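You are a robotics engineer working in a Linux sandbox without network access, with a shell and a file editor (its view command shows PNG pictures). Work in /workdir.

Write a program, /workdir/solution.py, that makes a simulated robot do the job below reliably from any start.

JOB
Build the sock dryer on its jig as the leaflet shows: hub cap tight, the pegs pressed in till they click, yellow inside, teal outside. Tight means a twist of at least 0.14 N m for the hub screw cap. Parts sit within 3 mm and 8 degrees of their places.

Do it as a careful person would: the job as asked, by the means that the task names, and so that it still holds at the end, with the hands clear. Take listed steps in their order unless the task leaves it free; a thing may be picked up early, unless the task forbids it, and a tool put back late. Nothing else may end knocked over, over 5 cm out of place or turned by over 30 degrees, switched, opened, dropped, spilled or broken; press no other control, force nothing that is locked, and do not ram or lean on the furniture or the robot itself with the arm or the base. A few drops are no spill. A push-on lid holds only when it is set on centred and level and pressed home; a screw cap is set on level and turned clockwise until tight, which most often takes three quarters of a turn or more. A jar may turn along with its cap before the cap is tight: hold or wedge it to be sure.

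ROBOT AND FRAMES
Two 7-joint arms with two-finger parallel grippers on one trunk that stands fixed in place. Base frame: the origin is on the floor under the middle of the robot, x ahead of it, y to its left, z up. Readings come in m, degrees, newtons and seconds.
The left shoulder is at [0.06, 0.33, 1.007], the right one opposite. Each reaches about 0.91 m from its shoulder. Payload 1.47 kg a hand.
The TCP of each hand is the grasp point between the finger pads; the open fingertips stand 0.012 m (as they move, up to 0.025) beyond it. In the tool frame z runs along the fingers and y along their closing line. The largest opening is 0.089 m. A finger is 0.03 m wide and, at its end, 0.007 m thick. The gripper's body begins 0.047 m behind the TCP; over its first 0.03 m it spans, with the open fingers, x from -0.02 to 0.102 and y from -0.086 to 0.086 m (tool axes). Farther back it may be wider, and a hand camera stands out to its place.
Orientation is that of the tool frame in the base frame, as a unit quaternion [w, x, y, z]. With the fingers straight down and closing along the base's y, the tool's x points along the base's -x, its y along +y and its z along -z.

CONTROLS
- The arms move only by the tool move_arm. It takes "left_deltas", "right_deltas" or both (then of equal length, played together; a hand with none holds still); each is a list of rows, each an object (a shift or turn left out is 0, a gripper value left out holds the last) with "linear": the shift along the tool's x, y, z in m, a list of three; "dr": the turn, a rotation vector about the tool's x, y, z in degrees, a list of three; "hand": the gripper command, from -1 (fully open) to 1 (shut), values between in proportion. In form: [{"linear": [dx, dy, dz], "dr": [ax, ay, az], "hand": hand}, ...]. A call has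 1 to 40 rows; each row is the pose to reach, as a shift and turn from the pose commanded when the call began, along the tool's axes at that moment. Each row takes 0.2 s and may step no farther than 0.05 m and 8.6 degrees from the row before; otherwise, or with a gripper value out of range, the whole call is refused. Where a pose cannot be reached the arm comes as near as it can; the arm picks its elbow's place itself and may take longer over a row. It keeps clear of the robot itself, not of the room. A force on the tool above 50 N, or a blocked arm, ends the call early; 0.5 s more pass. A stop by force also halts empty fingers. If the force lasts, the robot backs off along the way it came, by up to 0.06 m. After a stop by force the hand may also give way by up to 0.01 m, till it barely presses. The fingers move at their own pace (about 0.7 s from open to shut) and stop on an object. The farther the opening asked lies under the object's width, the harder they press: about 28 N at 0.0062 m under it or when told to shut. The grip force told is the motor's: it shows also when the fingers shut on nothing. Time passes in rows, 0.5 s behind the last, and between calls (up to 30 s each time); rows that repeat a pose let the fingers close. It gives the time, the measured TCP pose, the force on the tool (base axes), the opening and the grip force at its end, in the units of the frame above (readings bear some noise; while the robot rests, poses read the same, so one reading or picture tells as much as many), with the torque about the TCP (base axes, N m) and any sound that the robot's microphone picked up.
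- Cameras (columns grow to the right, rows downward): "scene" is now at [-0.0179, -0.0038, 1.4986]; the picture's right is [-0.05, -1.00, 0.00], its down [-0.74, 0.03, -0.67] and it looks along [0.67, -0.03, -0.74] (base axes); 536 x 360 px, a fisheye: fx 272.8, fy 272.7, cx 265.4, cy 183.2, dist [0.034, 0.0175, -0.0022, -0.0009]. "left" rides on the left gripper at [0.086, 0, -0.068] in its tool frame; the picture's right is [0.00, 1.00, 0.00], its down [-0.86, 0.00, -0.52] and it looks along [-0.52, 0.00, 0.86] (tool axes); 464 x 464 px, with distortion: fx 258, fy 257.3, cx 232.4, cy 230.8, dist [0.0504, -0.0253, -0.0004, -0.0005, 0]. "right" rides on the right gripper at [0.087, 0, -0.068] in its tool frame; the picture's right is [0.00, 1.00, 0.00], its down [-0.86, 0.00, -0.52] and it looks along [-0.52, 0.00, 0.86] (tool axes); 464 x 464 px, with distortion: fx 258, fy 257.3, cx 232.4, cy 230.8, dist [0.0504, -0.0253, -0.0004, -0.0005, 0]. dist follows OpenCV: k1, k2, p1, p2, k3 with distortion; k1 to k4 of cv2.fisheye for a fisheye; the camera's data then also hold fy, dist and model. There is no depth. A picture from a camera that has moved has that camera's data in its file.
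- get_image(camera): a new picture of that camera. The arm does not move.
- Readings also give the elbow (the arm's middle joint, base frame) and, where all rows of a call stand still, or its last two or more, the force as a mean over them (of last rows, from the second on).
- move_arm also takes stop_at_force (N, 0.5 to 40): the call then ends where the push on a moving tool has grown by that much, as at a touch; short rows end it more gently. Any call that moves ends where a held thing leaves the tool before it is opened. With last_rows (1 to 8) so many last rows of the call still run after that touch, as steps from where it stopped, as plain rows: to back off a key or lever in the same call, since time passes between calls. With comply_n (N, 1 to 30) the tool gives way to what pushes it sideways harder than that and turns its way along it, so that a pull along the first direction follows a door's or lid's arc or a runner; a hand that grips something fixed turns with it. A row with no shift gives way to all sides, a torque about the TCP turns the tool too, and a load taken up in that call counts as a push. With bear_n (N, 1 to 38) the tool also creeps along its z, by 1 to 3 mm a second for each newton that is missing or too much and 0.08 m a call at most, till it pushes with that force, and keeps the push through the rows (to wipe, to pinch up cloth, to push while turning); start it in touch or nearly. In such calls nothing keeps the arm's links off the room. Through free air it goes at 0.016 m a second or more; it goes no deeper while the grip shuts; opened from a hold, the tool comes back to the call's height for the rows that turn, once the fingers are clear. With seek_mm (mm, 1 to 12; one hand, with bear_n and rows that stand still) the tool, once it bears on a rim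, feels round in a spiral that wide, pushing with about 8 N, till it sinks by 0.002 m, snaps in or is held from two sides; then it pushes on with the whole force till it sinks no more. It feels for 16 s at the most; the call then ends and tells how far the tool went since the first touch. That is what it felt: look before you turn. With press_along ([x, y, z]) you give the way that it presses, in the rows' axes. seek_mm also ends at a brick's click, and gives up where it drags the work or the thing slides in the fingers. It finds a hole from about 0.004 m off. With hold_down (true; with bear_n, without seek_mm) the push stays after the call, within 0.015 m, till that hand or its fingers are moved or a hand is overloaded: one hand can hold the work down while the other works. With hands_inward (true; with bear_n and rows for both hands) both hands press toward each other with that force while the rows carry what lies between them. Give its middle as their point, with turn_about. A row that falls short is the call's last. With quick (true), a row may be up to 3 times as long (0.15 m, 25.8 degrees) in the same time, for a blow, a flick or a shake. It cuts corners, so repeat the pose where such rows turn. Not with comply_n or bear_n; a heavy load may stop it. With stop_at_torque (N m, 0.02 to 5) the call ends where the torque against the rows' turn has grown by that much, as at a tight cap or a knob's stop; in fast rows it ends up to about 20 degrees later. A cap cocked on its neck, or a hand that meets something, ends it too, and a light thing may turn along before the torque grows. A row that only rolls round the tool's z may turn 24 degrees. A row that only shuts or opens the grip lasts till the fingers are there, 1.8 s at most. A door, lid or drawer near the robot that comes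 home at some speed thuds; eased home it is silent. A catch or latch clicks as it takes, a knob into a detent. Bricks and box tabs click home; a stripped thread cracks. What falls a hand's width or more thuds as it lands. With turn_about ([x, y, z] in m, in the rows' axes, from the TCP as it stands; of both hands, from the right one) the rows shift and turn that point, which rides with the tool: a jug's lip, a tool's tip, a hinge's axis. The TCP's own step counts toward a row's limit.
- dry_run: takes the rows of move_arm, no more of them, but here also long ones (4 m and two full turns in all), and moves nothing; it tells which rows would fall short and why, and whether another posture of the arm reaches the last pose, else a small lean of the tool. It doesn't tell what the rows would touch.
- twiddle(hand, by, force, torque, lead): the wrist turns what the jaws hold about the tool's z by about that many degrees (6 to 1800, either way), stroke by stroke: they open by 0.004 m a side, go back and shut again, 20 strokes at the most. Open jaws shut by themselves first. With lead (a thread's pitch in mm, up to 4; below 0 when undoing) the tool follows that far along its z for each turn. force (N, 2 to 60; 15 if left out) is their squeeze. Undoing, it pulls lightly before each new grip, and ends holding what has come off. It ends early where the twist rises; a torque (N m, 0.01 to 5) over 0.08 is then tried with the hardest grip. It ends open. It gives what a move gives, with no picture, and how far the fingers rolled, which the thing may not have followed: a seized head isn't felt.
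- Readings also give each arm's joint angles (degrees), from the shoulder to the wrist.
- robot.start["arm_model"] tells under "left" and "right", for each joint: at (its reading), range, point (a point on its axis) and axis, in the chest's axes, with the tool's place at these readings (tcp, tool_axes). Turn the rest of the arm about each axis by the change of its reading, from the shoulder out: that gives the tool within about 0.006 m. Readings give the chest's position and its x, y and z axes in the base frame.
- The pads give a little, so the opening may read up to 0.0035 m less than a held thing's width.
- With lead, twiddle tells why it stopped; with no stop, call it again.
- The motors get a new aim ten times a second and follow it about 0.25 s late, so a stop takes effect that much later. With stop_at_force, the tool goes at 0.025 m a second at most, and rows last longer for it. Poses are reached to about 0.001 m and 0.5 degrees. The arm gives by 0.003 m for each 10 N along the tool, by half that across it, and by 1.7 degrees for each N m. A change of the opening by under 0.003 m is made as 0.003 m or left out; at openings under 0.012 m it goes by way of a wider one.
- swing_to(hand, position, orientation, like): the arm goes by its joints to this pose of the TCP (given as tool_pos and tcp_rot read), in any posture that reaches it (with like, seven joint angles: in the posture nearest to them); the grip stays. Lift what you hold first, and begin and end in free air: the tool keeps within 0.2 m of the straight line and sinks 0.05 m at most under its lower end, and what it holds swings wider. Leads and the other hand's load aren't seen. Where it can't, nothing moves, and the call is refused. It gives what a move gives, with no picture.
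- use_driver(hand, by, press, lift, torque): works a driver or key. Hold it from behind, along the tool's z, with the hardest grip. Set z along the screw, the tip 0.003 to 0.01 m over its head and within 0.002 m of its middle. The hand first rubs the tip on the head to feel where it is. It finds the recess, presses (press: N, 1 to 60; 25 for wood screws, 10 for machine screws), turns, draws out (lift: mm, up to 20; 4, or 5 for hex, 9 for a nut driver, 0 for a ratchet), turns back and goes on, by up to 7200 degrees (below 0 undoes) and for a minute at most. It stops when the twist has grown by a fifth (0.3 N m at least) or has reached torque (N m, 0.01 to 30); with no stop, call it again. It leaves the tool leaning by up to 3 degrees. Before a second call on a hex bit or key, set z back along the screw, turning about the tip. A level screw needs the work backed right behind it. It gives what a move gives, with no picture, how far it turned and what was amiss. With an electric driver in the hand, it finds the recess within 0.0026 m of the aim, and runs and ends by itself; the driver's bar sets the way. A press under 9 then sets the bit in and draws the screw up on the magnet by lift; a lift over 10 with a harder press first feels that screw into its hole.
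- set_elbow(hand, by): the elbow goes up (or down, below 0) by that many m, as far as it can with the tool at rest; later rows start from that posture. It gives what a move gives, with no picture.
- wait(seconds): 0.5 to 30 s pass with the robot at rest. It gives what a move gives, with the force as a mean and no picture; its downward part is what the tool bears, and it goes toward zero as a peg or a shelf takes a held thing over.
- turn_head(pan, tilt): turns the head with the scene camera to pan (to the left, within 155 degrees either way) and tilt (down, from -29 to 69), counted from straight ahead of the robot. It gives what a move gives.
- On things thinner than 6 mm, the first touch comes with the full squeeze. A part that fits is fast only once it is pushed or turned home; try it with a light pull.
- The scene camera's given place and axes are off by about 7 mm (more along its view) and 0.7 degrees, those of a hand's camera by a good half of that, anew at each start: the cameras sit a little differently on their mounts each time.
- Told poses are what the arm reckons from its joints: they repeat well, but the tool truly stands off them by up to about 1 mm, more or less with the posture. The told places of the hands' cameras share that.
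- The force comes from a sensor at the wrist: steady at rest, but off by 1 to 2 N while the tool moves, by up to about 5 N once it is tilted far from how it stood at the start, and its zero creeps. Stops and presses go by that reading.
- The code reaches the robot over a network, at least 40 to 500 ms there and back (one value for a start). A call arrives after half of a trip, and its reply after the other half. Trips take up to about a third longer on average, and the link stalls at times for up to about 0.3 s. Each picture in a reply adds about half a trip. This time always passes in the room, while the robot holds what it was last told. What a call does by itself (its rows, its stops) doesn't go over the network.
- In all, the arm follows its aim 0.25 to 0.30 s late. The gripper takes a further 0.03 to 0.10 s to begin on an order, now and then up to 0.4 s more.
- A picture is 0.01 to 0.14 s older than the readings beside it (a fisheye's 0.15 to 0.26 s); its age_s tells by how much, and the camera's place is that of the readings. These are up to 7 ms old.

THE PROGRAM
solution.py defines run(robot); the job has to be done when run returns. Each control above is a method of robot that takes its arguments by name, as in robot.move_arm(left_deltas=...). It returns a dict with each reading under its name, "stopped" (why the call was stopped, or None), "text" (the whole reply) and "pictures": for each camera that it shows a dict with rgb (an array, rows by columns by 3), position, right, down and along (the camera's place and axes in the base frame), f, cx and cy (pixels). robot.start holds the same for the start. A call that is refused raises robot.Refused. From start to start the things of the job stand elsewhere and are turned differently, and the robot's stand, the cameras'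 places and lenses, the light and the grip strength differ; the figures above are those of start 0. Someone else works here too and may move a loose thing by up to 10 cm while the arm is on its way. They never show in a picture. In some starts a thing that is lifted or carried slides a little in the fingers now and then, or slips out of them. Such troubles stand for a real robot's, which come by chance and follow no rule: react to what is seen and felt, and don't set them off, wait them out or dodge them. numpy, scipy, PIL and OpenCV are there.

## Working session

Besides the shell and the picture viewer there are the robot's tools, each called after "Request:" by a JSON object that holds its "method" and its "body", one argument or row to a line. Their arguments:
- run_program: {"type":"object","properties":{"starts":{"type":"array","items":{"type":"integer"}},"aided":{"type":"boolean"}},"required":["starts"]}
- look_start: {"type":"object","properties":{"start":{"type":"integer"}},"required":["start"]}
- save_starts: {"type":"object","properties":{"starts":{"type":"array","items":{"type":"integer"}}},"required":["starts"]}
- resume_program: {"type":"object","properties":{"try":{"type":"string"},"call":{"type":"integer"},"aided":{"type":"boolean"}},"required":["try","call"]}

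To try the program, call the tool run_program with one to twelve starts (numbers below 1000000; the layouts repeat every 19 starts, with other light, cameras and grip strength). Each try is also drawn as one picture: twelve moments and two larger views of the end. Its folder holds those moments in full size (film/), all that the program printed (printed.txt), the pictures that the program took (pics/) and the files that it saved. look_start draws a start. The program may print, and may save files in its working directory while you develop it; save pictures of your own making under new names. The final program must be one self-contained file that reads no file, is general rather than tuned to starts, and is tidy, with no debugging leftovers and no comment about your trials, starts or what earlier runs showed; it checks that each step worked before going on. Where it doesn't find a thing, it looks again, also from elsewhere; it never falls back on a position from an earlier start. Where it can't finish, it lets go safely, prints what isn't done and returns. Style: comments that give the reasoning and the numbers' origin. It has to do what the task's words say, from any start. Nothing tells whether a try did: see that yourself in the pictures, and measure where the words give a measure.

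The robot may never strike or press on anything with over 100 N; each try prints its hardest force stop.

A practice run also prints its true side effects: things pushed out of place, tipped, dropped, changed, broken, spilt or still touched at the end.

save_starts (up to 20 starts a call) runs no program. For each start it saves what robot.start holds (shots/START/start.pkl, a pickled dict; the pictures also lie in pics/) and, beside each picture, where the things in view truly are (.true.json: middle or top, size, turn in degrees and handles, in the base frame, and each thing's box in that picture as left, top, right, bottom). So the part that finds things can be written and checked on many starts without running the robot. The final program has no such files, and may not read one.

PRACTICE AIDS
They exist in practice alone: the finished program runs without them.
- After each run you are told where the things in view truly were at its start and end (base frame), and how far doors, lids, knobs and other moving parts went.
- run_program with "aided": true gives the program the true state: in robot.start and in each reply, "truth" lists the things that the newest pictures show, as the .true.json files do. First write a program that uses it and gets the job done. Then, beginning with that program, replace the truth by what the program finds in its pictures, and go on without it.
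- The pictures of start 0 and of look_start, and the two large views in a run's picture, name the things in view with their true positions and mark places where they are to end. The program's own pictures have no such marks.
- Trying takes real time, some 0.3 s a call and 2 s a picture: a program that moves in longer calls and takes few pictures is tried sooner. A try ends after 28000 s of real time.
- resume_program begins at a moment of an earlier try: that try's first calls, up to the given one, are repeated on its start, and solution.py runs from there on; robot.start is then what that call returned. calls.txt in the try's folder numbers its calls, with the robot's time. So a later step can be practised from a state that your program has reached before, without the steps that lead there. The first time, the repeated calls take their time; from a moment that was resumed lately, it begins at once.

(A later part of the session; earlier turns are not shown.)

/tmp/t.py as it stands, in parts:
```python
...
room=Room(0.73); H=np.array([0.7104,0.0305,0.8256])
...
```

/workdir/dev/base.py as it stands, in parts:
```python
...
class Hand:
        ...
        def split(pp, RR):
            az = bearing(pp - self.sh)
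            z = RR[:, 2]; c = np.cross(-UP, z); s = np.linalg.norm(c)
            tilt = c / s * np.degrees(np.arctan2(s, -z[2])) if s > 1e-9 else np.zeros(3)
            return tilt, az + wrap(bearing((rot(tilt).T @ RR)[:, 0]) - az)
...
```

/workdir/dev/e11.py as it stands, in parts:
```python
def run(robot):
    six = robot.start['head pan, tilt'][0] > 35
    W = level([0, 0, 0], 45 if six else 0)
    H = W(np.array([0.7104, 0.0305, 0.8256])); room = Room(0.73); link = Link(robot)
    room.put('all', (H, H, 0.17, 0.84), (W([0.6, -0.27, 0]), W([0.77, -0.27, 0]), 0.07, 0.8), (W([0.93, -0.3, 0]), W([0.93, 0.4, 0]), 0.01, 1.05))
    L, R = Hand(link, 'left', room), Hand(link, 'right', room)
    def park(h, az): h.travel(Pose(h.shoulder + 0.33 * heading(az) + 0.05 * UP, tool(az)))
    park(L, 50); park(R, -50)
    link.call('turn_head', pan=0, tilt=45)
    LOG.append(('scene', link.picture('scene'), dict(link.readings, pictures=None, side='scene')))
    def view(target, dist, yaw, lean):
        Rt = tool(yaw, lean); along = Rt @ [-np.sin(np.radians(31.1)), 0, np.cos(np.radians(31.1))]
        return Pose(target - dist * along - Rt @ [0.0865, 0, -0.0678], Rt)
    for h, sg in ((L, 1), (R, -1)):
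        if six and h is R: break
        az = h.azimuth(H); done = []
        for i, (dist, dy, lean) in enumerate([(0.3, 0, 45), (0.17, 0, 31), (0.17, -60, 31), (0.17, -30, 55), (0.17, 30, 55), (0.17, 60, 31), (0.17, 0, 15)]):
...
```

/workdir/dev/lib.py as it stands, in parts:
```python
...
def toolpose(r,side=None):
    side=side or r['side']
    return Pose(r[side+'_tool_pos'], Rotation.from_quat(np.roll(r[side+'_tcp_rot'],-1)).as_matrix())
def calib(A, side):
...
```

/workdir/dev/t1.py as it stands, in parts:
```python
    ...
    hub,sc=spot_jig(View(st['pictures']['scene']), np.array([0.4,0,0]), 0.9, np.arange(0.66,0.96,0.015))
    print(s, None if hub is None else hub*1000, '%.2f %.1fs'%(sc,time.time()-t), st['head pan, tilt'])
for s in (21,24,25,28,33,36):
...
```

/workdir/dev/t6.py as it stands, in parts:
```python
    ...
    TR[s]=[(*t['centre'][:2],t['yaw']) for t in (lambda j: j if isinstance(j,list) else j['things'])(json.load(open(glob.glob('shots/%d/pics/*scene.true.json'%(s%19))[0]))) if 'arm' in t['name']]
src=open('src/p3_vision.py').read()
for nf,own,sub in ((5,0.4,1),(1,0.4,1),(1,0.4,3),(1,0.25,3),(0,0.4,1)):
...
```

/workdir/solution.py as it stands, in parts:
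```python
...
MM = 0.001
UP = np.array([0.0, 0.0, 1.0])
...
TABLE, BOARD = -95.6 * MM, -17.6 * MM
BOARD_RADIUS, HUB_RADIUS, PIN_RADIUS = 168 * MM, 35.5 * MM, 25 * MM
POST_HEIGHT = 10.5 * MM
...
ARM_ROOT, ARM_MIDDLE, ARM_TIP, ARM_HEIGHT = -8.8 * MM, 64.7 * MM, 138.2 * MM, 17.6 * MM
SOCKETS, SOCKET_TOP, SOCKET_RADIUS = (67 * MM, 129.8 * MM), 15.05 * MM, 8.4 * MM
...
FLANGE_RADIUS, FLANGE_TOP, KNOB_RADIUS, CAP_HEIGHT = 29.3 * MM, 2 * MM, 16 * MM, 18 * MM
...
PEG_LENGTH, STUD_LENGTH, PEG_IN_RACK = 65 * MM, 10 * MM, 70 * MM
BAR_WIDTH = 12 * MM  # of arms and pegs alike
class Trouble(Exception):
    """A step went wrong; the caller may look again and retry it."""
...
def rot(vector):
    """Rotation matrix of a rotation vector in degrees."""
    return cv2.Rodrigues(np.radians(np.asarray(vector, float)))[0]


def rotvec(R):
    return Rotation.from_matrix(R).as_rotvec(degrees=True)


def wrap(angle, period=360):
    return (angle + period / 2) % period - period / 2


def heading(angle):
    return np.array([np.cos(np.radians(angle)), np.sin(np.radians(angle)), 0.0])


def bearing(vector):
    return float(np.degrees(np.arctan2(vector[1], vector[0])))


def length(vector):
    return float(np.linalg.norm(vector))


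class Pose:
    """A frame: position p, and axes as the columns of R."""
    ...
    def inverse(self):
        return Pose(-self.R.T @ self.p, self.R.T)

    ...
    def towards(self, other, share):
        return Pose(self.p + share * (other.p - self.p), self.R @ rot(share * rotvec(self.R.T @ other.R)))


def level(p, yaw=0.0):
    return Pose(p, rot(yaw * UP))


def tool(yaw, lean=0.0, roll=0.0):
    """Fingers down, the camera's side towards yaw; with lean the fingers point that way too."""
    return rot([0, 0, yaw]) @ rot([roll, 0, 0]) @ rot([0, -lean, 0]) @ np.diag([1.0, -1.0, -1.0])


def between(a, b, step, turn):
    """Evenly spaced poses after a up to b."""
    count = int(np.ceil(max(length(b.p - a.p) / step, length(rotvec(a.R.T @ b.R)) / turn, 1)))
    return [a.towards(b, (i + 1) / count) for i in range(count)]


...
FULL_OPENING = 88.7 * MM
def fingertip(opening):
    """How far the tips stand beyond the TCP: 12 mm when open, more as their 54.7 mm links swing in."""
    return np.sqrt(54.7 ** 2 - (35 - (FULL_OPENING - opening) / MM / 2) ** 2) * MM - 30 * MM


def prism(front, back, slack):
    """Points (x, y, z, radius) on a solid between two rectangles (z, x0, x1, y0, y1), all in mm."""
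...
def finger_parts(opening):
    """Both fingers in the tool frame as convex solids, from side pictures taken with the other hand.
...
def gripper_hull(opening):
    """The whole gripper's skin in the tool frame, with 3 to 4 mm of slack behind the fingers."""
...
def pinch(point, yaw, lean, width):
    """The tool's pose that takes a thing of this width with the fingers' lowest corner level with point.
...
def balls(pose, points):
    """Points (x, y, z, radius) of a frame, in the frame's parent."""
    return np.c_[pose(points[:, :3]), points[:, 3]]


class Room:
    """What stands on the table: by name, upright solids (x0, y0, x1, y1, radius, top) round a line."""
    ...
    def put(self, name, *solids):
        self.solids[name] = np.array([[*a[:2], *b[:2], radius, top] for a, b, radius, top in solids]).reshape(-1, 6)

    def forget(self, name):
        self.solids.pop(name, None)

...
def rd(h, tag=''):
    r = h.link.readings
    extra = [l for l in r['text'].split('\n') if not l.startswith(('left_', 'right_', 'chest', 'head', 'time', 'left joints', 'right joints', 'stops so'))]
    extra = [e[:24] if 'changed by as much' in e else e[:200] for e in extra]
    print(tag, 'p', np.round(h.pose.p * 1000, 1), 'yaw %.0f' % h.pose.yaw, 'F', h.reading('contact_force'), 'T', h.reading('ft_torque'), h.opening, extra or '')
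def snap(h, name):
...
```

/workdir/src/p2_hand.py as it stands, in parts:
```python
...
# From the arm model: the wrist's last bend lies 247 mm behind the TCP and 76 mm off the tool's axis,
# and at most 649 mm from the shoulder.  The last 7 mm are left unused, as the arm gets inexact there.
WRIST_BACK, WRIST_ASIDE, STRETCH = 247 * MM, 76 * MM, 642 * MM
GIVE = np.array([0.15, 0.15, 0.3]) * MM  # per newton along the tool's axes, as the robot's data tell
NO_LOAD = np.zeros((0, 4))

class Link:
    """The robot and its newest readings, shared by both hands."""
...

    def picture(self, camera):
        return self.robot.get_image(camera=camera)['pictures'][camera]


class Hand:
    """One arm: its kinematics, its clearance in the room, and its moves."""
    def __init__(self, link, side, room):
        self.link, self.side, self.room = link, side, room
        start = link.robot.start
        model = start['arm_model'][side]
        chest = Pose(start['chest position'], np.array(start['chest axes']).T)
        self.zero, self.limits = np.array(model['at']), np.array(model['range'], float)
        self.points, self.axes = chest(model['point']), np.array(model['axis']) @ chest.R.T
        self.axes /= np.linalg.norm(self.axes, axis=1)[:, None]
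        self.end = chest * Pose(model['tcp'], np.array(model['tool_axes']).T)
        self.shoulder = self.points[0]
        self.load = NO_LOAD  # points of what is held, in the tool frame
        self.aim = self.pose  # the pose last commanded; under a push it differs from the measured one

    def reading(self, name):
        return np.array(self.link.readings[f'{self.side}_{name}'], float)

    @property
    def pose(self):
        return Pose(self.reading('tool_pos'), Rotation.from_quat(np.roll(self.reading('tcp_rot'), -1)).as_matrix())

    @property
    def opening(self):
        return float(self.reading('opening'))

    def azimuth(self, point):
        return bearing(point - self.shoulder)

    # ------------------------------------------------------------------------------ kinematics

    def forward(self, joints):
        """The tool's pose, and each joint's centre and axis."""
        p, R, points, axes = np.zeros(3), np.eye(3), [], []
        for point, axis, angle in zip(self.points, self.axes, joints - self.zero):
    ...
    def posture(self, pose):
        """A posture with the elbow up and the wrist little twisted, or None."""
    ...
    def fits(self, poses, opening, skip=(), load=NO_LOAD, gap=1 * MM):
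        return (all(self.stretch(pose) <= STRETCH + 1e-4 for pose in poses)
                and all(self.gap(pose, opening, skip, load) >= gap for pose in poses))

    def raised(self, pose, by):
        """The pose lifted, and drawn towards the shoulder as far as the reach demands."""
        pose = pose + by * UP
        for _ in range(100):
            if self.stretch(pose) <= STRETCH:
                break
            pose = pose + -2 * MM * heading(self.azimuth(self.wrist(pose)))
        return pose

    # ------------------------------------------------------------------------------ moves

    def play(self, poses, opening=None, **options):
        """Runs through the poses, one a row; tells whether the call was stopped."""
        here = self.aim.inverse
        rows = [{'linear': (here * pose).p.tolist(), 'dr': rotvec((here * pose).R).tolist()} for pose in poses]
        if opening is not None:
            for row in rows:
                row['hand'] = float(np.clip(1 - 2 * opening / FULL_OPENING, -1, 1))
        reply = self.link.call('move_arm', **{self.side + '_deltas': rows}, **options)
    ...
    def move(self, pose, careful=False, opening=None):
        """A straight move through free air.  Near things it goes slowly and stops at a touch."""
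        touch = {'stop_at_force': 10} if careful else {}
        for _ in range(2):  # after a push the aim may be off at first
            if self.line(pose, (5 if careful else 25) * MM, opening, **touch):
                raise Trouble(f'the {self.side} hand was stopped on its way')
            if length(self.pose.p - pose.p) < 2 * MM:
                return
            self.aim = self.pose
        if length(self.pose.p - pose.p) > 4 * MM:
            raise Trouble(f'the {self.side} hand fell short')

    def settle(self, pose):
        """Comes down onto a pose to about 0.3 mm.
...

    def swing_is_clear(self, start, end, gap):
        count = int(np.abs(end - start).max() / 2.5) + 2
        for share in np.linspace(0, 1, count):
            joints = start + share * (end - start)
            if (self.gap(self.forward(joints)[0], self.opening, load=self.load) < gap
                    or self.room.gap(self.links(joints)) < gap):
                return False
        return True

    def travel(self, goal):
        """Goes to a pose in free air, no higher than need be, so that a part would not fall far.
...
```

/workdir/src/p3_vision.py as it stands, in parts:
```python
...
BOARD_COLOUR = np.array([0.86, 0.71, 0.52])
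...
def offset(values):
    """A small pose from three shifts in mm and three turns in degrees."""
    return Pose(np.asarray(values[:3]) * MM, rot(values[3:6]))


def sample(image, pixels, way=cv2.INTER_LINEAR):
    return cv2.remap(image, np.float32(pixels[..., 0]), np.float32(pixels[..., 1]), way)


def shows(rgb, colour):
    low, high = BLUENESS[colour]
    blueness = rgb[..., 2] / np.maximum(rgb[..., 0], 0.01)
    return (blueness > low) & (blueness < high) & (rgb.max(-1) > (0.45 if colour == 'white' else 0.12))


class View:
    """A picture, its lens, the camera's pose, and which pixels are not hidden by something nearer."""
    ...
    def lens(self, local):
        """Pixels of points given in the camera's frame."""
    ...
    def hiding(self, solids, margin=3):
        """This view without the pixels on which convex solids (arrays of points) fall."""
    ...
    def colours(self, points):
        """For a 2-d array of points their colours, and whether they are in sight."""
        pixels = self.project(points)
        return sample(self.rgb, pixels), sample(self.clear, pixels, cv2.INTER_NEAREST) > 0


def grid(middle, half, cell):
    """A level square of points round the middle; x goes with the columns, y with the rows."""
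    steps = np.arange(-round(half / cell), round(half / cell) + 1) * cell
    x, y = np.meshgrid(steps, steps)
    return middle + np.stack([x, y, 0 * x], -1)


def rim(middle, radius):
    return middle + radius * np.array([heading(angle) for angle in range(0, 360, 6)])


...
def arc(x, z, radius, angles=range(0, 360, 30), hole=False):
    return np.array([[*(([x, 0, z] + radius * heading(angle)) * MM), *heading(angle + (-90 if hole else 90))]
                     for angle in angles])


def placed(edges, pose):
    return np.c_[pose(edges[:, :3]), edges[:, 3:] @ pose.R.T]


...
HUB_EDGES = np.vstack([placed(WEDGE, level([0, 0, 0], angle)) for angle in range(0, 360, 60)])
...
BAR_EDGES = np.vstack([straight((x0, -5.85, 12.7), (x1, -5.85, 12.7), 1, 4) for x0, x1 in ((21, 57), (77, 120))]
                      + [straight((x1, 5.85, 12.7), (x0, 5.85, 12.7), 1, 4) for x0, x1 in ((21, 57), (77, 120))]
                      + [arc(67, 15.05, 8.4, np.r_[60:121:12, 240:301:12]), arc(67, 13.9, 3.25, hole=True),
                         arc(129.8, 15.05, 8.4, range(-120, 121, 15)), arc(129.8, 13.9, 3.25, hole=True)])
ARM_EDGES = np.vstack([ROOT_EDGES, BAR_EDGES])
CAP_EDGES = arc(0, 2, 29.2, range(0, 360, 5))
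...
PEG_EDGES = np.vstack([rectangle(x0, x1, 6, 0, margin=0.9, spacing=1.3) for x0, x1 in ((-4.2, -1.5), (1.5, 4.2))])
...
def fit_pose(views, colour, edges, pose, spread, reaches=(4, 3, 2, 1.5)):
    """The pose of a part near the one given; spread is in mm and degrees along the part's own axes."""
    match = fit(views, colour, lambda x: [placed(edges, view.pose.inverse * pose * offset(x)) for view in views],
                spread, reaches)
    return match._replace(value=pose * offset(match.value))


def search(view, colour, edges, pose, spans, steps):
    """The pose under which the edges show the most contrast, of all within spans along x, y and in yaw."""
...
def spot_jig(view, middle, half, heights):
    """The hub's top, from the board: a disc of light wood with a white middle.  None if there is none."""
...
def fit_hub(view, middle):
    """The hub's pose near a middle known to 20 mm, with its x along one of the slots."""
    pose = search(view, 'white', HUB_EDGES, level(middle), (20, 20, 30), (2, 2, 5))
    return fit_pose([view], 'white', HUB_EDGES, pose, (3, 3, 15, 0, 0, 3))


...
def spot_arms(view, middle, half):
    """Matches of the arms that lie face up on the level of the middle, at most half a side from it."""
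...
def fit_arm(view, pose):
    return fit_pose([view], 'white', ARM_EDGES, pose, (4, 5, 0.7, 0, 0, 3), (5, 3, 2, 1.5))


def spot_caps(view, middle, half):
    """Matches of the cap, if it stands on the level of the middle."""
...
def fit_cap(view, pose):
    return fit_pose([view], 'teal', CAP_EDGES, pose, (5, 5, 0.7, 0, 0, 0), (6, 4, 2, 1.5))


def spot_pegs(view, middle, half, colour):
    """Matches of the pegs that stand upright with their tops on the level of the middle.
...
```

```bash
cd /workdir && python3 - <<'EOF'
s=open('src/p2_hand.py').read()
s=s.replace('''GIVE = np.array([0.15, 0.15, 0.3]) * MM  # per newton along the tool's axes, as the robot's data tell
''','')
s=s.replace('''# and at most 649 mm from the shoulder.  The last 7 mm are left unused, as the arm gets inexact there.
WRIST_BACK, WRIST_ASIDE, STRETCH = 247 * MM, 76 * MM, 642 * MM''','''# and at most 649 mm from the shoulder.  The last 4 mm are left unused, as the arm gets inexact there.
WRIST_BACK, WRIST_ASIDE, STRETCH = 247 * MM, 76 * MM, 645 * MM''')
s=s.replace('''        self.load = NO_LOAD  # points of what is held, in the tool frame
        self.aim = self.pose  # the pose last commanded; under a push it differs from the measured one
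''','''        self.aim = self.pose  # the pose last commanded; under a push it differs from the measured one
        self.part, self.held = None, None  # the part in the fingers, and its pose in the tool frame
        self.view = View(link.picture(side))
        self.camera = self.pose.inverse * self.view.told
        self.mount, self.white = Pose(), 255
''')
s=s.replace('''    def azimuth(self, point):''','''    @property
    def force(self):
        return self.reading('contact_force')

    @property
    def load(self):
        return NO_LOAD if self.part is None else balls(self.held, self.part.kind.skin)

    def azimuth(self, point):''')
s=s.replace("touch = {'stop_at_force': 10} if careful","touch = {'stop_at_force': 6} if careful")
s=s.replace('''    # ------------------------------------------------------------------------------ moves
''','''    def effort(self, pose, opening, skip=()):
        """How awkward it is to work at a pose and to rise from it; infinite where it cannot be done."""
        way = [pose + height * MM * UP for height in (0, 14, 28)]
        stretch = max(self.stretch(step) for step in way)
        if stretch > STRETCH - 2 * MM:  # the work may prove to be that much farther
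            return np.inf
        gap = min(self.gap(step, opening, skip) for step in way)
        if gap < 1 * MM:
            return np.inf
        tilt = np.degrees(np.arccos(np.clip(-pose.R[2, 2], -1, 1)))
        return (tilt / 30 + abs(wrap(pose.yaw - self.azimuth(pose.p))) / 200
                + max(0, 1 - gap / (6 * MM)) * 2 + max(0, 1 - (STRETCH - stretch) / (15 * MM)) * 2)

    # ------------------------------------------------------------------------------ the camera

    def look(self):
        self.view = View(self.link.picture(self.side), self.mount, self.white)
        return self.past_gripper(self.view)

    def past_gripper(self, view):
        body = prism((-47, -25, 25, -52, 52), (-55, -27, 27, -52, 52), 0)
        pose = view.told * self.camera.inverse
        return view.hiding([pose(part[:, :3]) for part in finger_parts(self.opening) + [body]])

    def past_load(self, view):
        return view.hiding([(view.told * self.camera.inverse)(self.load[:, :3])] if self.part else [])

    def viewpoint(self, target, distance, yaw, lean):
        """A pose from which the camera looks straight at the target, leaning more if need be; or None."""
        for more in range(0, 65 - lean, 5):
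            camera = Pose(R=tool(yaw, lean + more)) * self.camera
            pose = Pose(target - camera([0, 0, distance]), tool(yaw, lean + more))
            if self.fits([pose], FULL_OPENING, gap=20 * MM) and self.posture(pose) is not None:
                return pose

    def vantage(self, pose, points):
        """The pose just above and beside the given one from which most of the points are in sight.

        The arm's errors change little over so short a way, so what is measured there holds at the pose."""
        view = self.past_load(self.past_gripper(self.view))
        options = []
        for up, back, aside in itertools.product((45, 60, 80, 110), (0, 25, 50, 75), (0, 25, -25, 50, -50)):
            option = self.raised(pose + level([0, 0, 0], pose.yaw)([-back, aside, 0]) * MM, up * MM)
            pixels = view.lens((option * self.camera * self.mount).inverse(points))
            seen = sample(view.clear, pixels[None], cv2.INTER_NEAREST).mean()
            options.append((length(option.p - pose.p) / 0.2 - seen, option))
        for _, option in sorted(options, key=lambda pair: pair[0]):
            if self.fits([option], self.opening, load=self.load, gap=10 * MM) and self.posture(option) is not None:
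                return option
        raise Trouble(f'the {self.side} hand has no place to look from')

    # ------------------------------------------------------------------------------ moves
''')
s=s.replace('''    def swing_is_clear(''','''    def touch(self, pose, beyond):
        """Comes down towards a pose until something is felt; tells how far above the pose that was."""
        self.line(pose + -beyond * UP, 2 * MM, stop_at_force=4)
        return self.pose.p[2] - pose.p[2]

    def seek(self):
        """Feels round for the hole that the part in the fingers has just missed."""
        self.play([self.aim] * 3, bear_n=8, seek_mm=3, press_along=(self.aim.R.T @ -UP).tolist())

    def press(self, pose):
        """Pushes straight down to a pose until a snap is heard; tells whether it was.

        A steady push grows by only 1 N for each millimetre of aim, and it bends the arm aside and tilts
        the tool.  So each step also takes out most of what the tool has strayed from its line."""
        rest = self.force[2]
        for _ in range(24):
            here = self.pose
            back = Pose(0.7 * (pose.p - here.p) * [1, 1, 0], rot(0.7 * rotvec(pose.R @ here.R.T)))
            stopped = self.play([Pose(self.aim.p + back.p - 3 * MM * UP, back.R @ self.aim.R)])
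            if self.link.heard('snap', 'click'):
                return True
            # Push fits take up to about 35 N; the robot itself stops at 50.
            if stopped or self.force[2] - rest > 41 or self.pose.p[2] < pose.p[2] - 12 * MM:
                break
        return False

    def swing_is_clear(''')
s=s.replace('''    def picture(self, camera):''','''    def heard(self, *sounds):
        lines = [line for line in self.readings['text'].splitlines() if line.startswith('heard')]
        return any(sound in line for line in lines for sound in sounds)

    def picture(self, camera):''')
open('src/p2_hand.py','w').write(s)

v=open('src/p3_vision.py').read()
v+='''

# ---------------------------------------------------------------------------------- the parts

class Kind:
    """One kind of part.  Its body is a list of cylinders (one end, other end, radius), in mm."""

    def __init__(self, name, colour, body, edges, width, opening, turns):
        self.name, self.colour, self.edges, self.turns = name, colour, edges, turns
        self.width, self.opening = width, opening  # between the pads, and of the fingers before and after
        self.body = [(np.array(a) * MM, np.array(b) * MM, radius * MM) for a, b, radius in body]
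        skin = []
        for a, b, radius in self.body:
            across = np.linalg.svd([b - a])[2][1:]
            skin += [[*(middle + radius * heading(angle)[:2] @ across), 0] for angle in range(0, 360, 30)
                     for middle in np.linspace(a, b, int(length(b - a) / (10 * MM)) + 2)]
        self.skin = np.array(skin)

    def solids(self, pose):
        for a, b, radius in self.body:
            a, b = pose(a), pose(b)
            yield a, b, radius, max(a[2], b[2]) + radius * length((b - a)[:2]) / length(b - a)


PEG_BODY = [((0, 0, 0), (0, 0, -55), 8.5), ((0, 0, -55), (0, 0, -65), 3)]
ARM = Kind('arm', 'white', [((-2, 0, 8.8), (132, 0, 8.8), 8.8)], ARM_EDGES, BAR_WIDTH, 24 * MM, [0])
CAP = Kind('cap', 'teal', [((0, 0, 0), (0, 0, 2), 29.3), ((0, 0, 0), (0, 0, 18), 16)], CAP_EDGES,
           2 * KNOB_RADIUS, 43 * MM, range(0, 360, 15))
YELLOW, TEAL = (Kind(colour + ' peg', colour, PEG_BODY, PEG_EDGES, BAR_WIDTH, 24 * MM, [0, 180])
                for colour in ('yellow', 'teal'))


class Part:
    def __init__(self, kind, pose):
        self.kind, self.pose = kind, pose

    @property
    def middle(self):
        return self.pose(self.kind.skin[:, :3].mean(0))

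    def grips(self):
        """Poses of the tool that take the part."""
        kind, pose = self.kind, self.pose
        if kind is ARM:  # on the bar, as near the root as the fingers clear the hub
            places = [(pose([36 * MM, 0, 2 * MM]), pose.yaw + turn, lean)
                      for turn in (0, 180) for lean in range(-20, 46, 5)]
        elif kind is CAP:  # on the knob, 2 mm above the flange
            places = [(pose([0, 0, 4 * MM]), yaw, lean) for yaw in range(0, 360, 10) for lean in range(0, 57, 4)]
        else:  # the farther the tool leans, the higher it has to stay over the other pegs
            places = [(pose([0, 0, np.interp(lean, (15, 60), (-30, -20)) * MM]), pose.yaw + turn, lean)
                      for turn in (0, 180) for lean in range(0, 68, 3)]
        return [pinch(point, yaw, lean, kind.width) for point, yaw, lean in places]

    def refit(self, view):
        """The match of the part in a close view, near the pose that it is thought to have."""
        kind = self.kind
        if kind is ARM:
            return fit_arm(view, search(view, 'white', ARM_EDGES, self.pose, (6, 6, 4), (1, 1, 1)))
        if kind is CAP:
            return fit_cap(view, search(view, 'teal', CAP_EDGES, self.pose, (10, 10, 0), (2, 2, 1)))
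        pose = search(view, kind.colour, PEG_EDGES, self.pose, (4, 4, 10), (0.5, 0.8, 5))
        return fit_pose([view], kind.colour, PEG_EDGES, pose, (1, 1, 0.7, 0, 0, 3), (2, 1.5))
'''
open('src/p3_vision.py','w').write(v)
EOF
cat > src/p4_job.py <<'EOF'
# ---------------------------------------------------------------------------------- the bench

class Bench:
    """The jig, the table round it and the loose parts on it, as the hands' cameras have seen them."""

    def __init__(self, robot):
        self.link = Link(robot)
        self.room = Room(min(robot.start[side + '_tool_pos'][2] for side in ('left', 'right')) - 0.15)
        self.hands = [Hand(self.link, side, self.room) for side in ('left', 'right')]
        self.workers = []  # the hands that reach the jig, once their cameras are calibrated
        self.hub, self.parts, self.bare = None, [], None

    def park(self, hand, angle=60):
        """Puts a hand out to its side, high above the table and out of the other's way."""
        angle = angle if hand.side == 'left' else -angle
        pose = Pose(hand.shoulder + 0.33 * heading(angle) + 0.05 * UP, tool(angle))
        if length(hand.pose.p - pose.p) > 20 * MM:
            hand.travel(pose)

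    def use(self, hand):
        for other in self.hands:
            if other is not hand:
                self.park(other)
        return hand

    def find_jig(self):
        """The hub's place to about 40 mm, by the head camera."""
        for angle in (60, 90):
            for hand in self.hands:
                self.park(hand, angle)
            for pan in (self.link.readings['head pan, tilt'][0], 0, 45, -45, 90, -90):
                self.link.call('turn_head', pan=pan, tilt=45)
                self.link.call('wait', seconds=0.5)  # the head's pictures lag
                middle = spot_jig(View(self.link.picture('scene')), 0.5 * heading(pan), 0.6,
                                  np.arange(0.6, 0.96, 0.015))
                if middle is not None:
                    return middle
        raise Trouble('the jig is not to be seen')

    def set_up(self):
        middle = self.find_jig()
        self.place_hub(level(middle))
        self.bare = np.zeros(self.cells(0).shape[:2], bool)
        self.bare[:, :len(self.bare) // 2 + round(0.19 / CELL)] = True  # nothing tall stands before the jig's far rim
        self.map_walls()
        self.bare[:] = False
        views = []
        for hand in sorted(self.hands, key=lambda hand: length(hand.shoulder - middle)):
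            view = self.calibrate(hand)
            if view is not None:
                self.workers.append(hand)
                views.append(view)
        if not self.workers:
            raise Trouble('no hand gets a clear look at the hub')
        for view in views:
            self.map_table(view)

    def place_hub(self, hub):
        self.hub = hub
        self.room.table = hub.p[2] + TABLE
        self.room.put('jig', (hub.p, hub.p, BOARD_RADIUS + 1 * MM, hub.p[2] + BOARD))
        self.room.put('hub', (hub.p, hub.p, HUB_RADIUS, hub.p[2]), (hub.p, hub.p, 7 * MM, hub.p[2] + POST_HEIGHT))
        self.room.put('unseen', (hub.p, hub.p, 0.5, hub.p[2]))

    def calibrate(self, hand):
        """Calibrates a hand's camera on the hub; gives its widest view, or None if the hand is no use."""
        azimuth = hand.azimuth(self.hub.p)
        middle, pictures, hubs = self.hub.p, [], []
        for distance, turn, lean in ((0.3, 0, 45), (0.17, 0, 30), (0.17, -60, 30), (0.17, 60, 30), (0.17, 0, 15)):
            pose = hand.viewpoint(middle, distance, azimuth + turn, lean)
            if pose is None:
                continue
            self.use(hand).grip(FULL_OPENING)
            hand.travel(pose)
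            picture = self.link.picture(hand.side)
            if not pictures:
                middle = spot_jig(View(picture), middle, 0.08, middle[2] + BOARD + np.arange(-70, 71, 5) * MM)
                if middle is None:
                    return None
            match = fit_hub(View(picture), middle)
            if match.score > 0.8:
                pictures.append(picture)
                hubs.append(match.value)
                if len(pictures) == 1:
                    middle = match.value.p
                    self.place_hub(self.hub if self.workers else match.value)
        if len(pictures) < 3:
            return None
        match = calibrate([View(picture) for picture in pictures], hubs, hand.camera)
        if match.score < 0.8:
            return None
        hand.mount, hub = match.value
        self.place_hub(self.hub.towards(level(hub.p, self.hub.yaw + wrap(hub.yaw - self.hub.yaw, 60)),
                                        1 / (len(self.workers) + 1)))
        rgb, seen = hand.past_gripper(View(pictures[0], hand.mount)).colours(rim(hub.p + BOARD * UP, 0.1)[None])
        hand.white = 255 * np.median(rgb[seen], 0) / BOARD_COLOUR
        return hand.past_gripper(View(pictures[0], hand.mount, hand.white))

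    # ------------------------------------------------------------------------------ the table

    @property
    def frame(self):
        """On the table under the hub, with x away from the robot."""
        return level(self.hub.p + TABLE * UP, bearing(self.hub.p))

    def cells(self, height):
        return self.frame(grid(height * UP, 0.5, CELL))

    def past_board(self, view):
        return view.hiding([rim(self.hub.p + BOARD * UP, BOARD_RADIUS)])

    def map_table(self, view):
        """Notes where the table is seen with nothing on it but parts."""
        rgb, seen = self.past_board(view).colours(self.cells(0))
        self.bare |= seen & (shows(rgb, 'wood') | shows(rgb, 'teal') | shows(rgb, 'yellow'))
        self.map_walls()

    def table_top(self):
        """The cells of bare table, with gaps as narrow as an arm closed, and those under the board."""
        under = np.linalg.norm(grid(np.zeros(3), 0.5, CELL), axis=-1) < BOARD_RADIUS + 25 * MM
        return cv2.morphologyEx(np.uint8(self.bare | under), cv2.MORPH_CLOSE, np.ones((5, 5))) > 0

    def map_walls(self):
        """Beyond the jig, whatever is not bare table may be the leaflet, which stands 0.3 m high."""
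        top, cells = self.table_top(), self.cells(0)
        near = len(top) // 2 + round(0.1 / CELL)
        firsts = [cells[row, near + np.argmin(np.r_[top[row:row + 3, near:-1].all(0), False])]
                  for row in range(0, len(top) - 2, 3)]
        ahead, left = self.frame.R.T[:2]
        self.room.put('leaflet', *[(first + CELL * (ahead + left), first + 0.3 * ahead, 2 * CELL, self.room.table + 0.3)
                                   for first in firsts])

    def on_table(self, points):
        """Whether the points all lie over the table, 20 mm from its edges."""
        top = cv2.erode(np.uint8(self.table_top()), np.ones((9, 9)))
        places = self.frame.inverse(points)[None, :, :2] / CELL + len(top) // 2
        return sample(top, places, cv2.INTER_NEAREST).all()

    # ------------------------------------------------------------------------------ loose parts

    def move_part(self, part, pose):
        part.pose = pose
        self.room.put(part, *part.kind.solids(pose))

    def remove_part(self, part):
        self.parts.remove(part)
        self.room.forget(part)

    def spot_parts(self, view):
        """All the loose parts in a view, each with how well it is seen."""
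        table, low = self.frame.p, self.past_board(view)
        matches = [(ARM, match) for match in spot_arms(low, table, 0.48)]
        matches += [(CAP, match) for match in spot_caps(low, table, 0.48)]
        matches += [(kind, match) for kind in (YELLOW, TEAL)
                    for match in spot_pegs(view, table + PEG_IN_RACK * UP, 0.45, kind.colour)
                    if length((match.value.p - table)[:2]) > BOARD_RADIUS]
        return [(match.score * match.seen / length(match.value.p - view.pose.p), Part(kind, match.value))
                for kind, match in matches]

    def survey(self):
        """Looks at the table all round the jig, and notes the loose parts afresh."""
        self.room.put('unseen', (self.hub.p, self.hub.p, 0.5, self.hub.p[2]))
        targets = [self.frame(0.28 * heading(angle)) for angle in (-135, -90, -50, 135, 90, 50)]
        sightings = []
        for target in targets:
            hand = min(self.workers, key=lambda hand: length(hand.shoulder - target))
            pose = hand.viewpoint(target, 0.32, hand.azimuth(target), 30)
            if pose is not None:
                self.use(hand).grip(FULL_OPENING)
                hand.travel(pose)
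                view = hand.look()
                self.map_table(view)
                sightings += self.spot_parts(view)
        for part in list(self.parts):
            self.remove_part(part)
        for _, part in sorted(sightings, key=lambda pair: -pair[0]):
            if self.room.gap(np.r_[part.middle, 0][None], skip=set(self.room.solids) - set(self.parts) | {'table'}) > 0:
                self.parts.append(part)
                self.move_part(part, part.pose)
        if 'rack' not in self.room.solids:  # a plate 17 mm high that reaches 35 mm beyond the pegs
            self.room.put('rack', *[(part.middle, part.middle, 35 * MM, self.room.table + 17 * MM)
                                    for part in self.parts if part.kind in (YELLOW, TEAL)])
        self.room.forget('unseen')


CELL = 5 * MM

# ---------------------------------------------------------------------------------- the job

Plan = collections.namedtuple('Plan', 'hand part held slot turn')
CAP_SET_ON, CAP_PITCH = 6.3 * MM, 2 * MM


class Job(Bench):
    """The building of the dryer."""

    def __init__(self, robot):
        super().__init__(robot)
        self.open = {ARM: list(range(6)), CAP: [0], YELLOW: list(range(6)), TEAL: list(range(6))}
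        self.tight = False

    def seat(self, kind, slot):
        """Where a part belongs; the cap, where it rests before it is turned."""
        if kind is CAP:
            return self.hub + CAP_SET_ON * UP
        arm = self.hub * level(BOARD * UP + PIN_RADIUS * heading(60 * slot), 60 * slot)
        return arm if kind is ARM else on_socket(arm, kind)

    # ------------------------------------------------------------------------------ planning

    def lifts_clear(self, part):
        skin = balls(part.pose, part.kind.skin)
        return self.room.gap(skin, (part, 'table', 'rack')) > 2 * MM

    def plan(self, kind):
        """The easiest way to bring a part of this kind to an open place, or None.

        Near parts go first, which clears the way to the others; and each part goes to the hardest place
        that it can be brought to."""
        pairs = itertools.product([part for part in self.parts if part.kind is kind], self.workers)
        for part, hand in sorted(pairs, key=lambda pair: length(pair[0].middle - pair[1].shoulder)):
            if not self.lifts_clear(part):
                continue
            options = collections.defaultdict(list)
            for grip in part.grips():
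                taking = hand.effort(grip, kind.opening, [part])
                if taking < np.inf:
                    held = grip.inverse * part.pose
                    for slot, turn in itertools.product(self.open[kind], kind.turns):
                        pose = self.seat(kind, slot) * level([0, 0, 0], turn) * held.inverse
                        options[slot].append((taking + hand.effort(pose, kind.opening), grip, pose,
                                              Plan(hand, part, held, slot, turn)))
            best = [next((option for option in sorted(ways, key=lambda option: option[0])[:30] if option[0] < np.inf
                          and all(hand.posture(pose) is not None for pose in option[1:3])), None)
                    for ways in options.values()]
            if any(best):
                return max(filter(None, best), key=lambda option: option[0])[3]

    # ------------------------------------------------------------------------------ taking

    def measure(self, hand, part, pose):
        """Looks at a part from above a pose of the tool; tells whether it lies where it was thought to."""
        hand.travel(hand.vantage(pose, part.pose(part.kind.edges[:, :3])))
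        view = hand.look()
        match = part.refit(self.past_board(view) if part.middle[2] < self.hub.p[2] - 0.05 else view)
        if match.score < 0.6 or match.seen < 0.3:
            raise Trouble(f'the {part.kind.name} is not where it was')
        change = part.pose.inverse * match.value
        self.move_part(part, match.value)
        return length(change.p) < 5 * MM and abs(change.yaw) < 4

    def take(self, hand, part, held):
        """Grips a part so that it has this pose in the tool frame; tells whether it did."""
        kind = part.kind
        self.use(hand).grip(kind.opening)
        if not self.measure(hand, part, part.pose * held.inverse):
            return False
        grip = part.pose * held.inverse
        top = max(solid[3] for solid in kind.solids(part.pose))
        above = top + 6 * MM - grip(gripper_hull(kind.opening)[:, :3])[:, 2].min()
        hand.travel(hand.raised(grip, above + 8 * MM))
        hand.settle(hand.raised(grip, above))
        hand.move(grip, careful=True)
        hand.grip(0)
        if abs(hand.opening - kind.width) > 2.5 * MM:
            hand.grip(kind.opening)
            raise Trouble(f'the fingers missed the {kind.name}')
        self.remove_part(part)
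        hand.part, hand.held = part, hand.pose.inverse * part.pose
        hand.held.p[1] = 0  # the fingers centre it
        hand.look()
        return True

    def let_go(self, hand):
        """Opens the fingers and draws them up, clear of the part."""
        kind, hand.part = hand.part.kind, None
        hand.grip(kind.opening)
        hand.move(hand.raised(hand.pose, 14 * MM), careful=True)
        hand.move(hand.raised(hand.pose, 26 * MM))

    def check_hold(self, hand, view):
        """Makes sure that the part is still in the fingers, and notes how it lies there."""
        kind = hand.part.kind
        if abs(hand.opening - kind.width) > 2.5 * MM:
            raise Trouble(f'the {kind.name} has slipped out of the fingers')
        pose = view.told * hand.camera.inverse
        if kind is ARM:
            match = fit_pose([view], 'white', ARM_EDGES, pose * hand.held, (2, 0.5, 1, 0, 1.5, 0.5))
        elif kind is CAP:
            match = fit_pose([view], 'teal', CAP_EDGES, pose * hand.held, (2, 0.5, 0.7, 0, 0, 0))
        else:
            return
        if match.score > 0.6:
            hand.held = pose.inverse * match.value

    # ------------------------------------------------------------------------------ shifting

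    def awkwardness(self, part, pose):
        """How far a part at a pose is from lying in easy reach with room round it."""
        skin = balls(pose, part.kind.skin)
        point = pose([36 * MM if part.kind is ARM else 0, 0, 0])
        # Upright, the tool reaches 0.71 m; the round cap can be taken with the tool leaning outwards.
        far = min(length((point - hand.shoulder)[:2]) for hand in self.workers) - (0.8 if part.kind is CAP else 0.66)
        from_board = np.linalg.norm((skin[:, :3] - self.hub.p)[:, :2], axis=1).min() - BOARD_RADIUS
        return (max(0, far) + 2 * max(0, 60 * MM - from_board)
                + 2 * max(0, 22 * MM - self.room.gap(skin, (part, 'table', 'jig'))))

    def slides(self, part, end):
        """Whether a part can slide to a pose without meeting anything or getting farther under the board."""
        way = [balls(pose, part.kind.skin) for pose in [part.pose] + between(part.pose, end, 10 * MM, 10)]
        gaps = [self.room.gap(skin, (part, 'table')) for skin in way]
        return min(gaps) >= min(gaps[0] - 0.5 * MM, 4 * MM) and self.on_table(way[-1][:, :3])

    def shifts(self, part):
        """Ways to move a part nearer or more into the open: the pose it gets, how, and the way's length."""
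        if part.kind is ARM:
            for distance in np.array([-90, -60, -30, 30, 50, 70, 90]) * MM:
                yield part.pose * Pose([distance, 0, 0]), self.drag, abs(distance)
        for angle, distance in itertools.product(range(0, 360, 10), np.array([25, 40, 60, 90, 130, 170]) * MM):
            yield part.pose + distance * heading(angle), self.rake, distance

    def shift(self, kind):
        """Moves a part that cannot be taken where it lies."""
        parts = [part for part in self.parts if part.kind is kind]
        for part in sorted(parts, key=lambda part: self.awkwardness(part, part.pose)):
            now = self.awkwardness(part, part.pose)
            options = [(self.awkwardness(part, end) + 0.15 * distance, end, how)
                       for end, how, distance in self.shifts(part)]
            for cost, end, how in sorted(options, key=lambda option: option[0]):
                if cost < now - 5 * MM and self.slides(part, end) and how(part, end):
                    return
        raise Trouble(f'no {kind.name} lies where it can be taken' if parts else f'no {kind.name} is in sight')

    def drag(self, part, end):
        """Grips an arm wherever there is room and draws it along; tells whether that could be tried."""
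        options = []
        for hand, along, turn, lean in itertools.product(self.workers, (36, 98), (0, 180), range(0, 46, 15)):
            grip = pinch(part.pose([along * MM, 0, 2 * MM]), part.pose.yaw + turn, lean, ARM.width)
            held = grip.inverse * part.pose
            options.append((sum(hand.effort(pose * held.inverse, ARM.opening, [part])
                                for pose in (part.pose, part.pose.towards(end, 0.5), end)), hand, held))
        effort, hand, held = min(options, key=lambda option: option[0])
        if effort == np.inf or hand.posture(part.pose * held.inverse) is None:
            return False
        shift = end.p - part.pose.p
        if self.take(hand, part, held):
            for step in (2 * MM * UP, shift, -2 * MM * UP):
                hand.move(hand.aim + step, careful=True)
            self.set_down(hand)
        return True

    def set_down(self, hand):
        part, pose = hand.part, hand.pose * hand.held
        self.parts.append(part)
        self.move_part(part, level(np.r_[pose.p[:2], part.pose.p[2]], pose.yaw))
        self.let_go(hand)

    def rakes(self, part, end):
        """Ways to hook both fingertips behind a part and pull it to a pose: effort, hand, first pose, pull."""
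        opening = RAKE_OPENING[part.kind]
        shift = end.p - part.pose.p
        back, tips = -shift / length(shift), gripper_hull(opening)[:, :3]
        others = set(self.room.solids) - {part} | {'table'}
        for hand, askew, lean, roll in itertools.product(self.workers, (0, -15, 15, -30, 30), range(10, 56, 9),
                                                         (0,) if part.kind is ARM else (0, -12, 12, -22, 22)):
            yaw = bearing(back) + askew
            twist = abs(wrap(yaw + 90 - part.pose.yaw, 180)) if part.kind is ARM else 0  # the fingers square it
            if twist > 25 or abs(wrap(yaw - hand.azimuth(part.middle))) > 120:
                continue
            R = tool(yaw, lean, roll)
            start = Pose(part.middle - R @ [-15 * MM, 0, fingertip(opening)], R)
            start.p[2] = part.pose.p[2] + 4 * MM - (tips @ R[2]).min()
            if hand.stretch(start) > STRETCH:
                continue
            slack = next(slack for slack in np.arange(10, 200, 3) * MM
                         if hand.gap(start + slack * back, opening, others) > 3 * MM)
            start, pull = start + slack * back, shift - 4 * MM * back
            yield (sum(hand.effort(start + share * pull, opening, [part]) for share in (0, 0.5, 1))
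                   + (abs(askew) + twist) / 10), hand, start, pull

    def rake(self, part, end):
        """Rakes a part to a pose; tells whether that could be tried."""
        effort, hand, start, pull = min(self.rakes(part, end), key=lambda way: way[0], default=(np.inf,) * 4)
        if effort == np.inf or hand.posture(start) is None:
            return False
        self.use(hand).grip(RAKE_OPENING[part.kind])
        before = part.pose.p
        if self.measure(hand, part, start):
            start = start + (part.pose.p - before)
            hand.travel(hand.raised(start, 30 * MM))
            hand.move(start, careful=True)
            hand.move(start + pull, careful=True)
            hand.move(hand.aim + -4 * MM * pull / length(pull), careful=True)
            hand.move(hand.raised(hand.aim, 30 * MM))
            self.find_again(hand, part, end)
        return True

    def find_again(self, hand, part, pose):
        """Looks from above for a part that should now lie about at a pose."""
        self.move_part(part, pose)
        view_pose = hand.viewpoint(part.middle, 0.24, hand.azimuth(part.middle), 30)
        if view_pose is not None:
            hand.travel(view_pose)
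            for _, found in self.spot_parts(hand.look()):
                if found.kind is part.kind and length(found.middle - part.middle) < 35 * MM:
                    return self.move_part(part, found.pose)
        raise Trouble(f'the {part.kind.name} did not follow the fingers')

    # ------------------------------------------------------------------------------ fitting

    def fit_one(self, kind):
        """Fits one more part of a kind, or makes one ready for that."""
        plan = self.plan(kind)
        if plan is None:
            return self.shift(kind)
        hand, slot = plan.hand, plan.slot
        if not self.take(hand, plan.part, plan.held):
            return
        hand.move(hand.aim + 14 * MM * UP, careful=True)
        turn = level([0, 0, 0], plan.turn)
        {ARM: self.seat_arm, CAP: self.set_cap}.get(kind, self.press_peg)(hand, slot, turn)
        self.open[kind].remove(slot)
        self.room.put((kind, slot), *kind.solids(self.seat(kind, slot)))

    def bring(self, hand, seat, points):
        """Carries the part to where the points are in sight, near its seat; gives the view from there."""
        hand.travel(hand.vantage(seat * hand.held.inverse, points))
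        view = hand.look()
        self.check_hold(hand, view)
        return hand.past_load(view)

    def hub_shift(self, hand, seat):
        """How far the hub is from its mean place for this hand, as it has play and the arm has errors."""
        view = self.bring(hand, seat, self.hub(HUB_EDGES[:, :3]))
        match = fit_pose([view], 'white', HUB_EDGES, self.hub, (2, 2, 0.8, 0, 0, 0.2))
        if match.score < 0.5:
            raise Trouble('the hub is not seen well')
        return match.value.p - self.hub.p

    def lower(self, hand, pose, height):
        """Brings the tool exactly over a pose from the given height and lowers it until it is stopped."""
        hand.travel(hand.raised(pose, height + 12 * MM))
        hand.settle(pose + height * UP)
        return hand.touch(pose, 4 * MM)

    def seat_arm(self, hand, slot, turn):
        seat = self.seat(ARM, slot)
        seat = seat + self.hub_shift(hand, seat)
        pose = Pose(R=(seat * Pose(R=hand.held.R).inverse).R)
        pose = pose + (seat.p - pose.R @ hand.held.p)
        if self.lower(hand, pose, ARM_HEIGHT + 3 * MM) > 2 * MM:
            hand.seek()
            if hand.pose.p[2] > pose.p[2] + 2 * MM:
                raise Trouble('the arm does not go down on its pin')
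        self.let_go(hand)
        match = fit_pose([hand.look()], 'white', ARM_EDGES, seat, (1.5, 1.5, 1.5, 0, 1, 2))
        if match.score < 0.6 or length(match.value.p - seat.p) > 2.5 * MM:
            raise Trouble('the arm does not lie in its slot')

    def set_cap(self, hand, slot, turn):
        seat = self.seat(CAP, slot) * turn
        seat = seat + self.hub_shift(hand, seat)
        pose = seat * hand.held.inverse
        if self.lower(hand, pose, 9 * MM) > 2.5 * MM:  # on top of the post it would stand 4 mm higher
            hand.seek()
            if hand.pose.p[2] > pose.p[2] + 2.5 * MM:
                raise Trouble('the cap does not go onto its post')
        self.let_go(hand)

    def press_peg(self, hand, slot, turn):
        kind, line = hand.part.kind, self.seat(ARM, slot)
        socket = arc(SOCKETS[kind is TEAL] / MM, 15, 10)[:, :3]
        view = self.bring(hand, on_socket(line, kind) * turn, line(np.vstack([socket] * 12 + [BAR_EDGES[:, :3]])))
        arm = self.fit_seated_arm(view, slot)
        pose = on_socket(arm, kind) * turn * hand.held.inverse
        self.lower(hand, pose, STUD_LENGTH + 6 * MM)
        snapped = hand.press(pose)
        # The arm can still swing on its pin: while the push eases, the peg brings it onto its line.
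        pose = Pose(np.r_[pose.p[:2], hand.pose.p[2]], pose.R)
        hand.play([level(arm.p, line.yaw) * arm.inverse * pose if snapped else pose] * 2)
        if not snapped:
            raise Trouble(f'the {kind.name} did not click')
        self.let_go(hand)

    def fit_seated_arm(self, view, slot):
        """The pose of an arm in the hub, which lets it swing by 6 degrees."""
        line = self.seat(ARM, slot)
        pegs = [self.seat(kind, slot)(kind.skin[:, :3]) for kind in (YELLOW, TEAL) if slot not in self.open[kind]]
        view = view.hiding(pegs + [self.hub(CAP.skin[:, :3])])
        guess = search(view, 'white', BAR_EDGES, line, (3, 9, 6), (1, 1, 1))
        start = np.r_[np.zeros(5), wrap(guess.yaw - line.yaw)]
        start[:2] = line.inverse(guess.p)[:2] / MM
        match = fit([view], 'white', lambda x: [placed(ARM_EDGES, view.pose.inverse * line * offset(x))],
                    (2, 1.5, 0.8, 0, 0, 3), (3, 2, 1.5), start)
        if match.score < 0.5 or match.seen < 0.15:
            raise Trouble('the arm in the hub is not seen well')
        return line * offset(match.value)

    # ------------------------------------------------------------------------------ the cap

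    def tighten(self):
        """Turns the cap down in strokes with the hand that needs to lean least."""
        def at(hand, cap, angle, lean):  # the fingertips keep 3 mm over the flange, or they would turn it back
            return pinch(cap + 5 * MM * UP, hand.azimuth(cap) + angle, lean, CAP.width)

        cap = self.seat(CAP, 0).p
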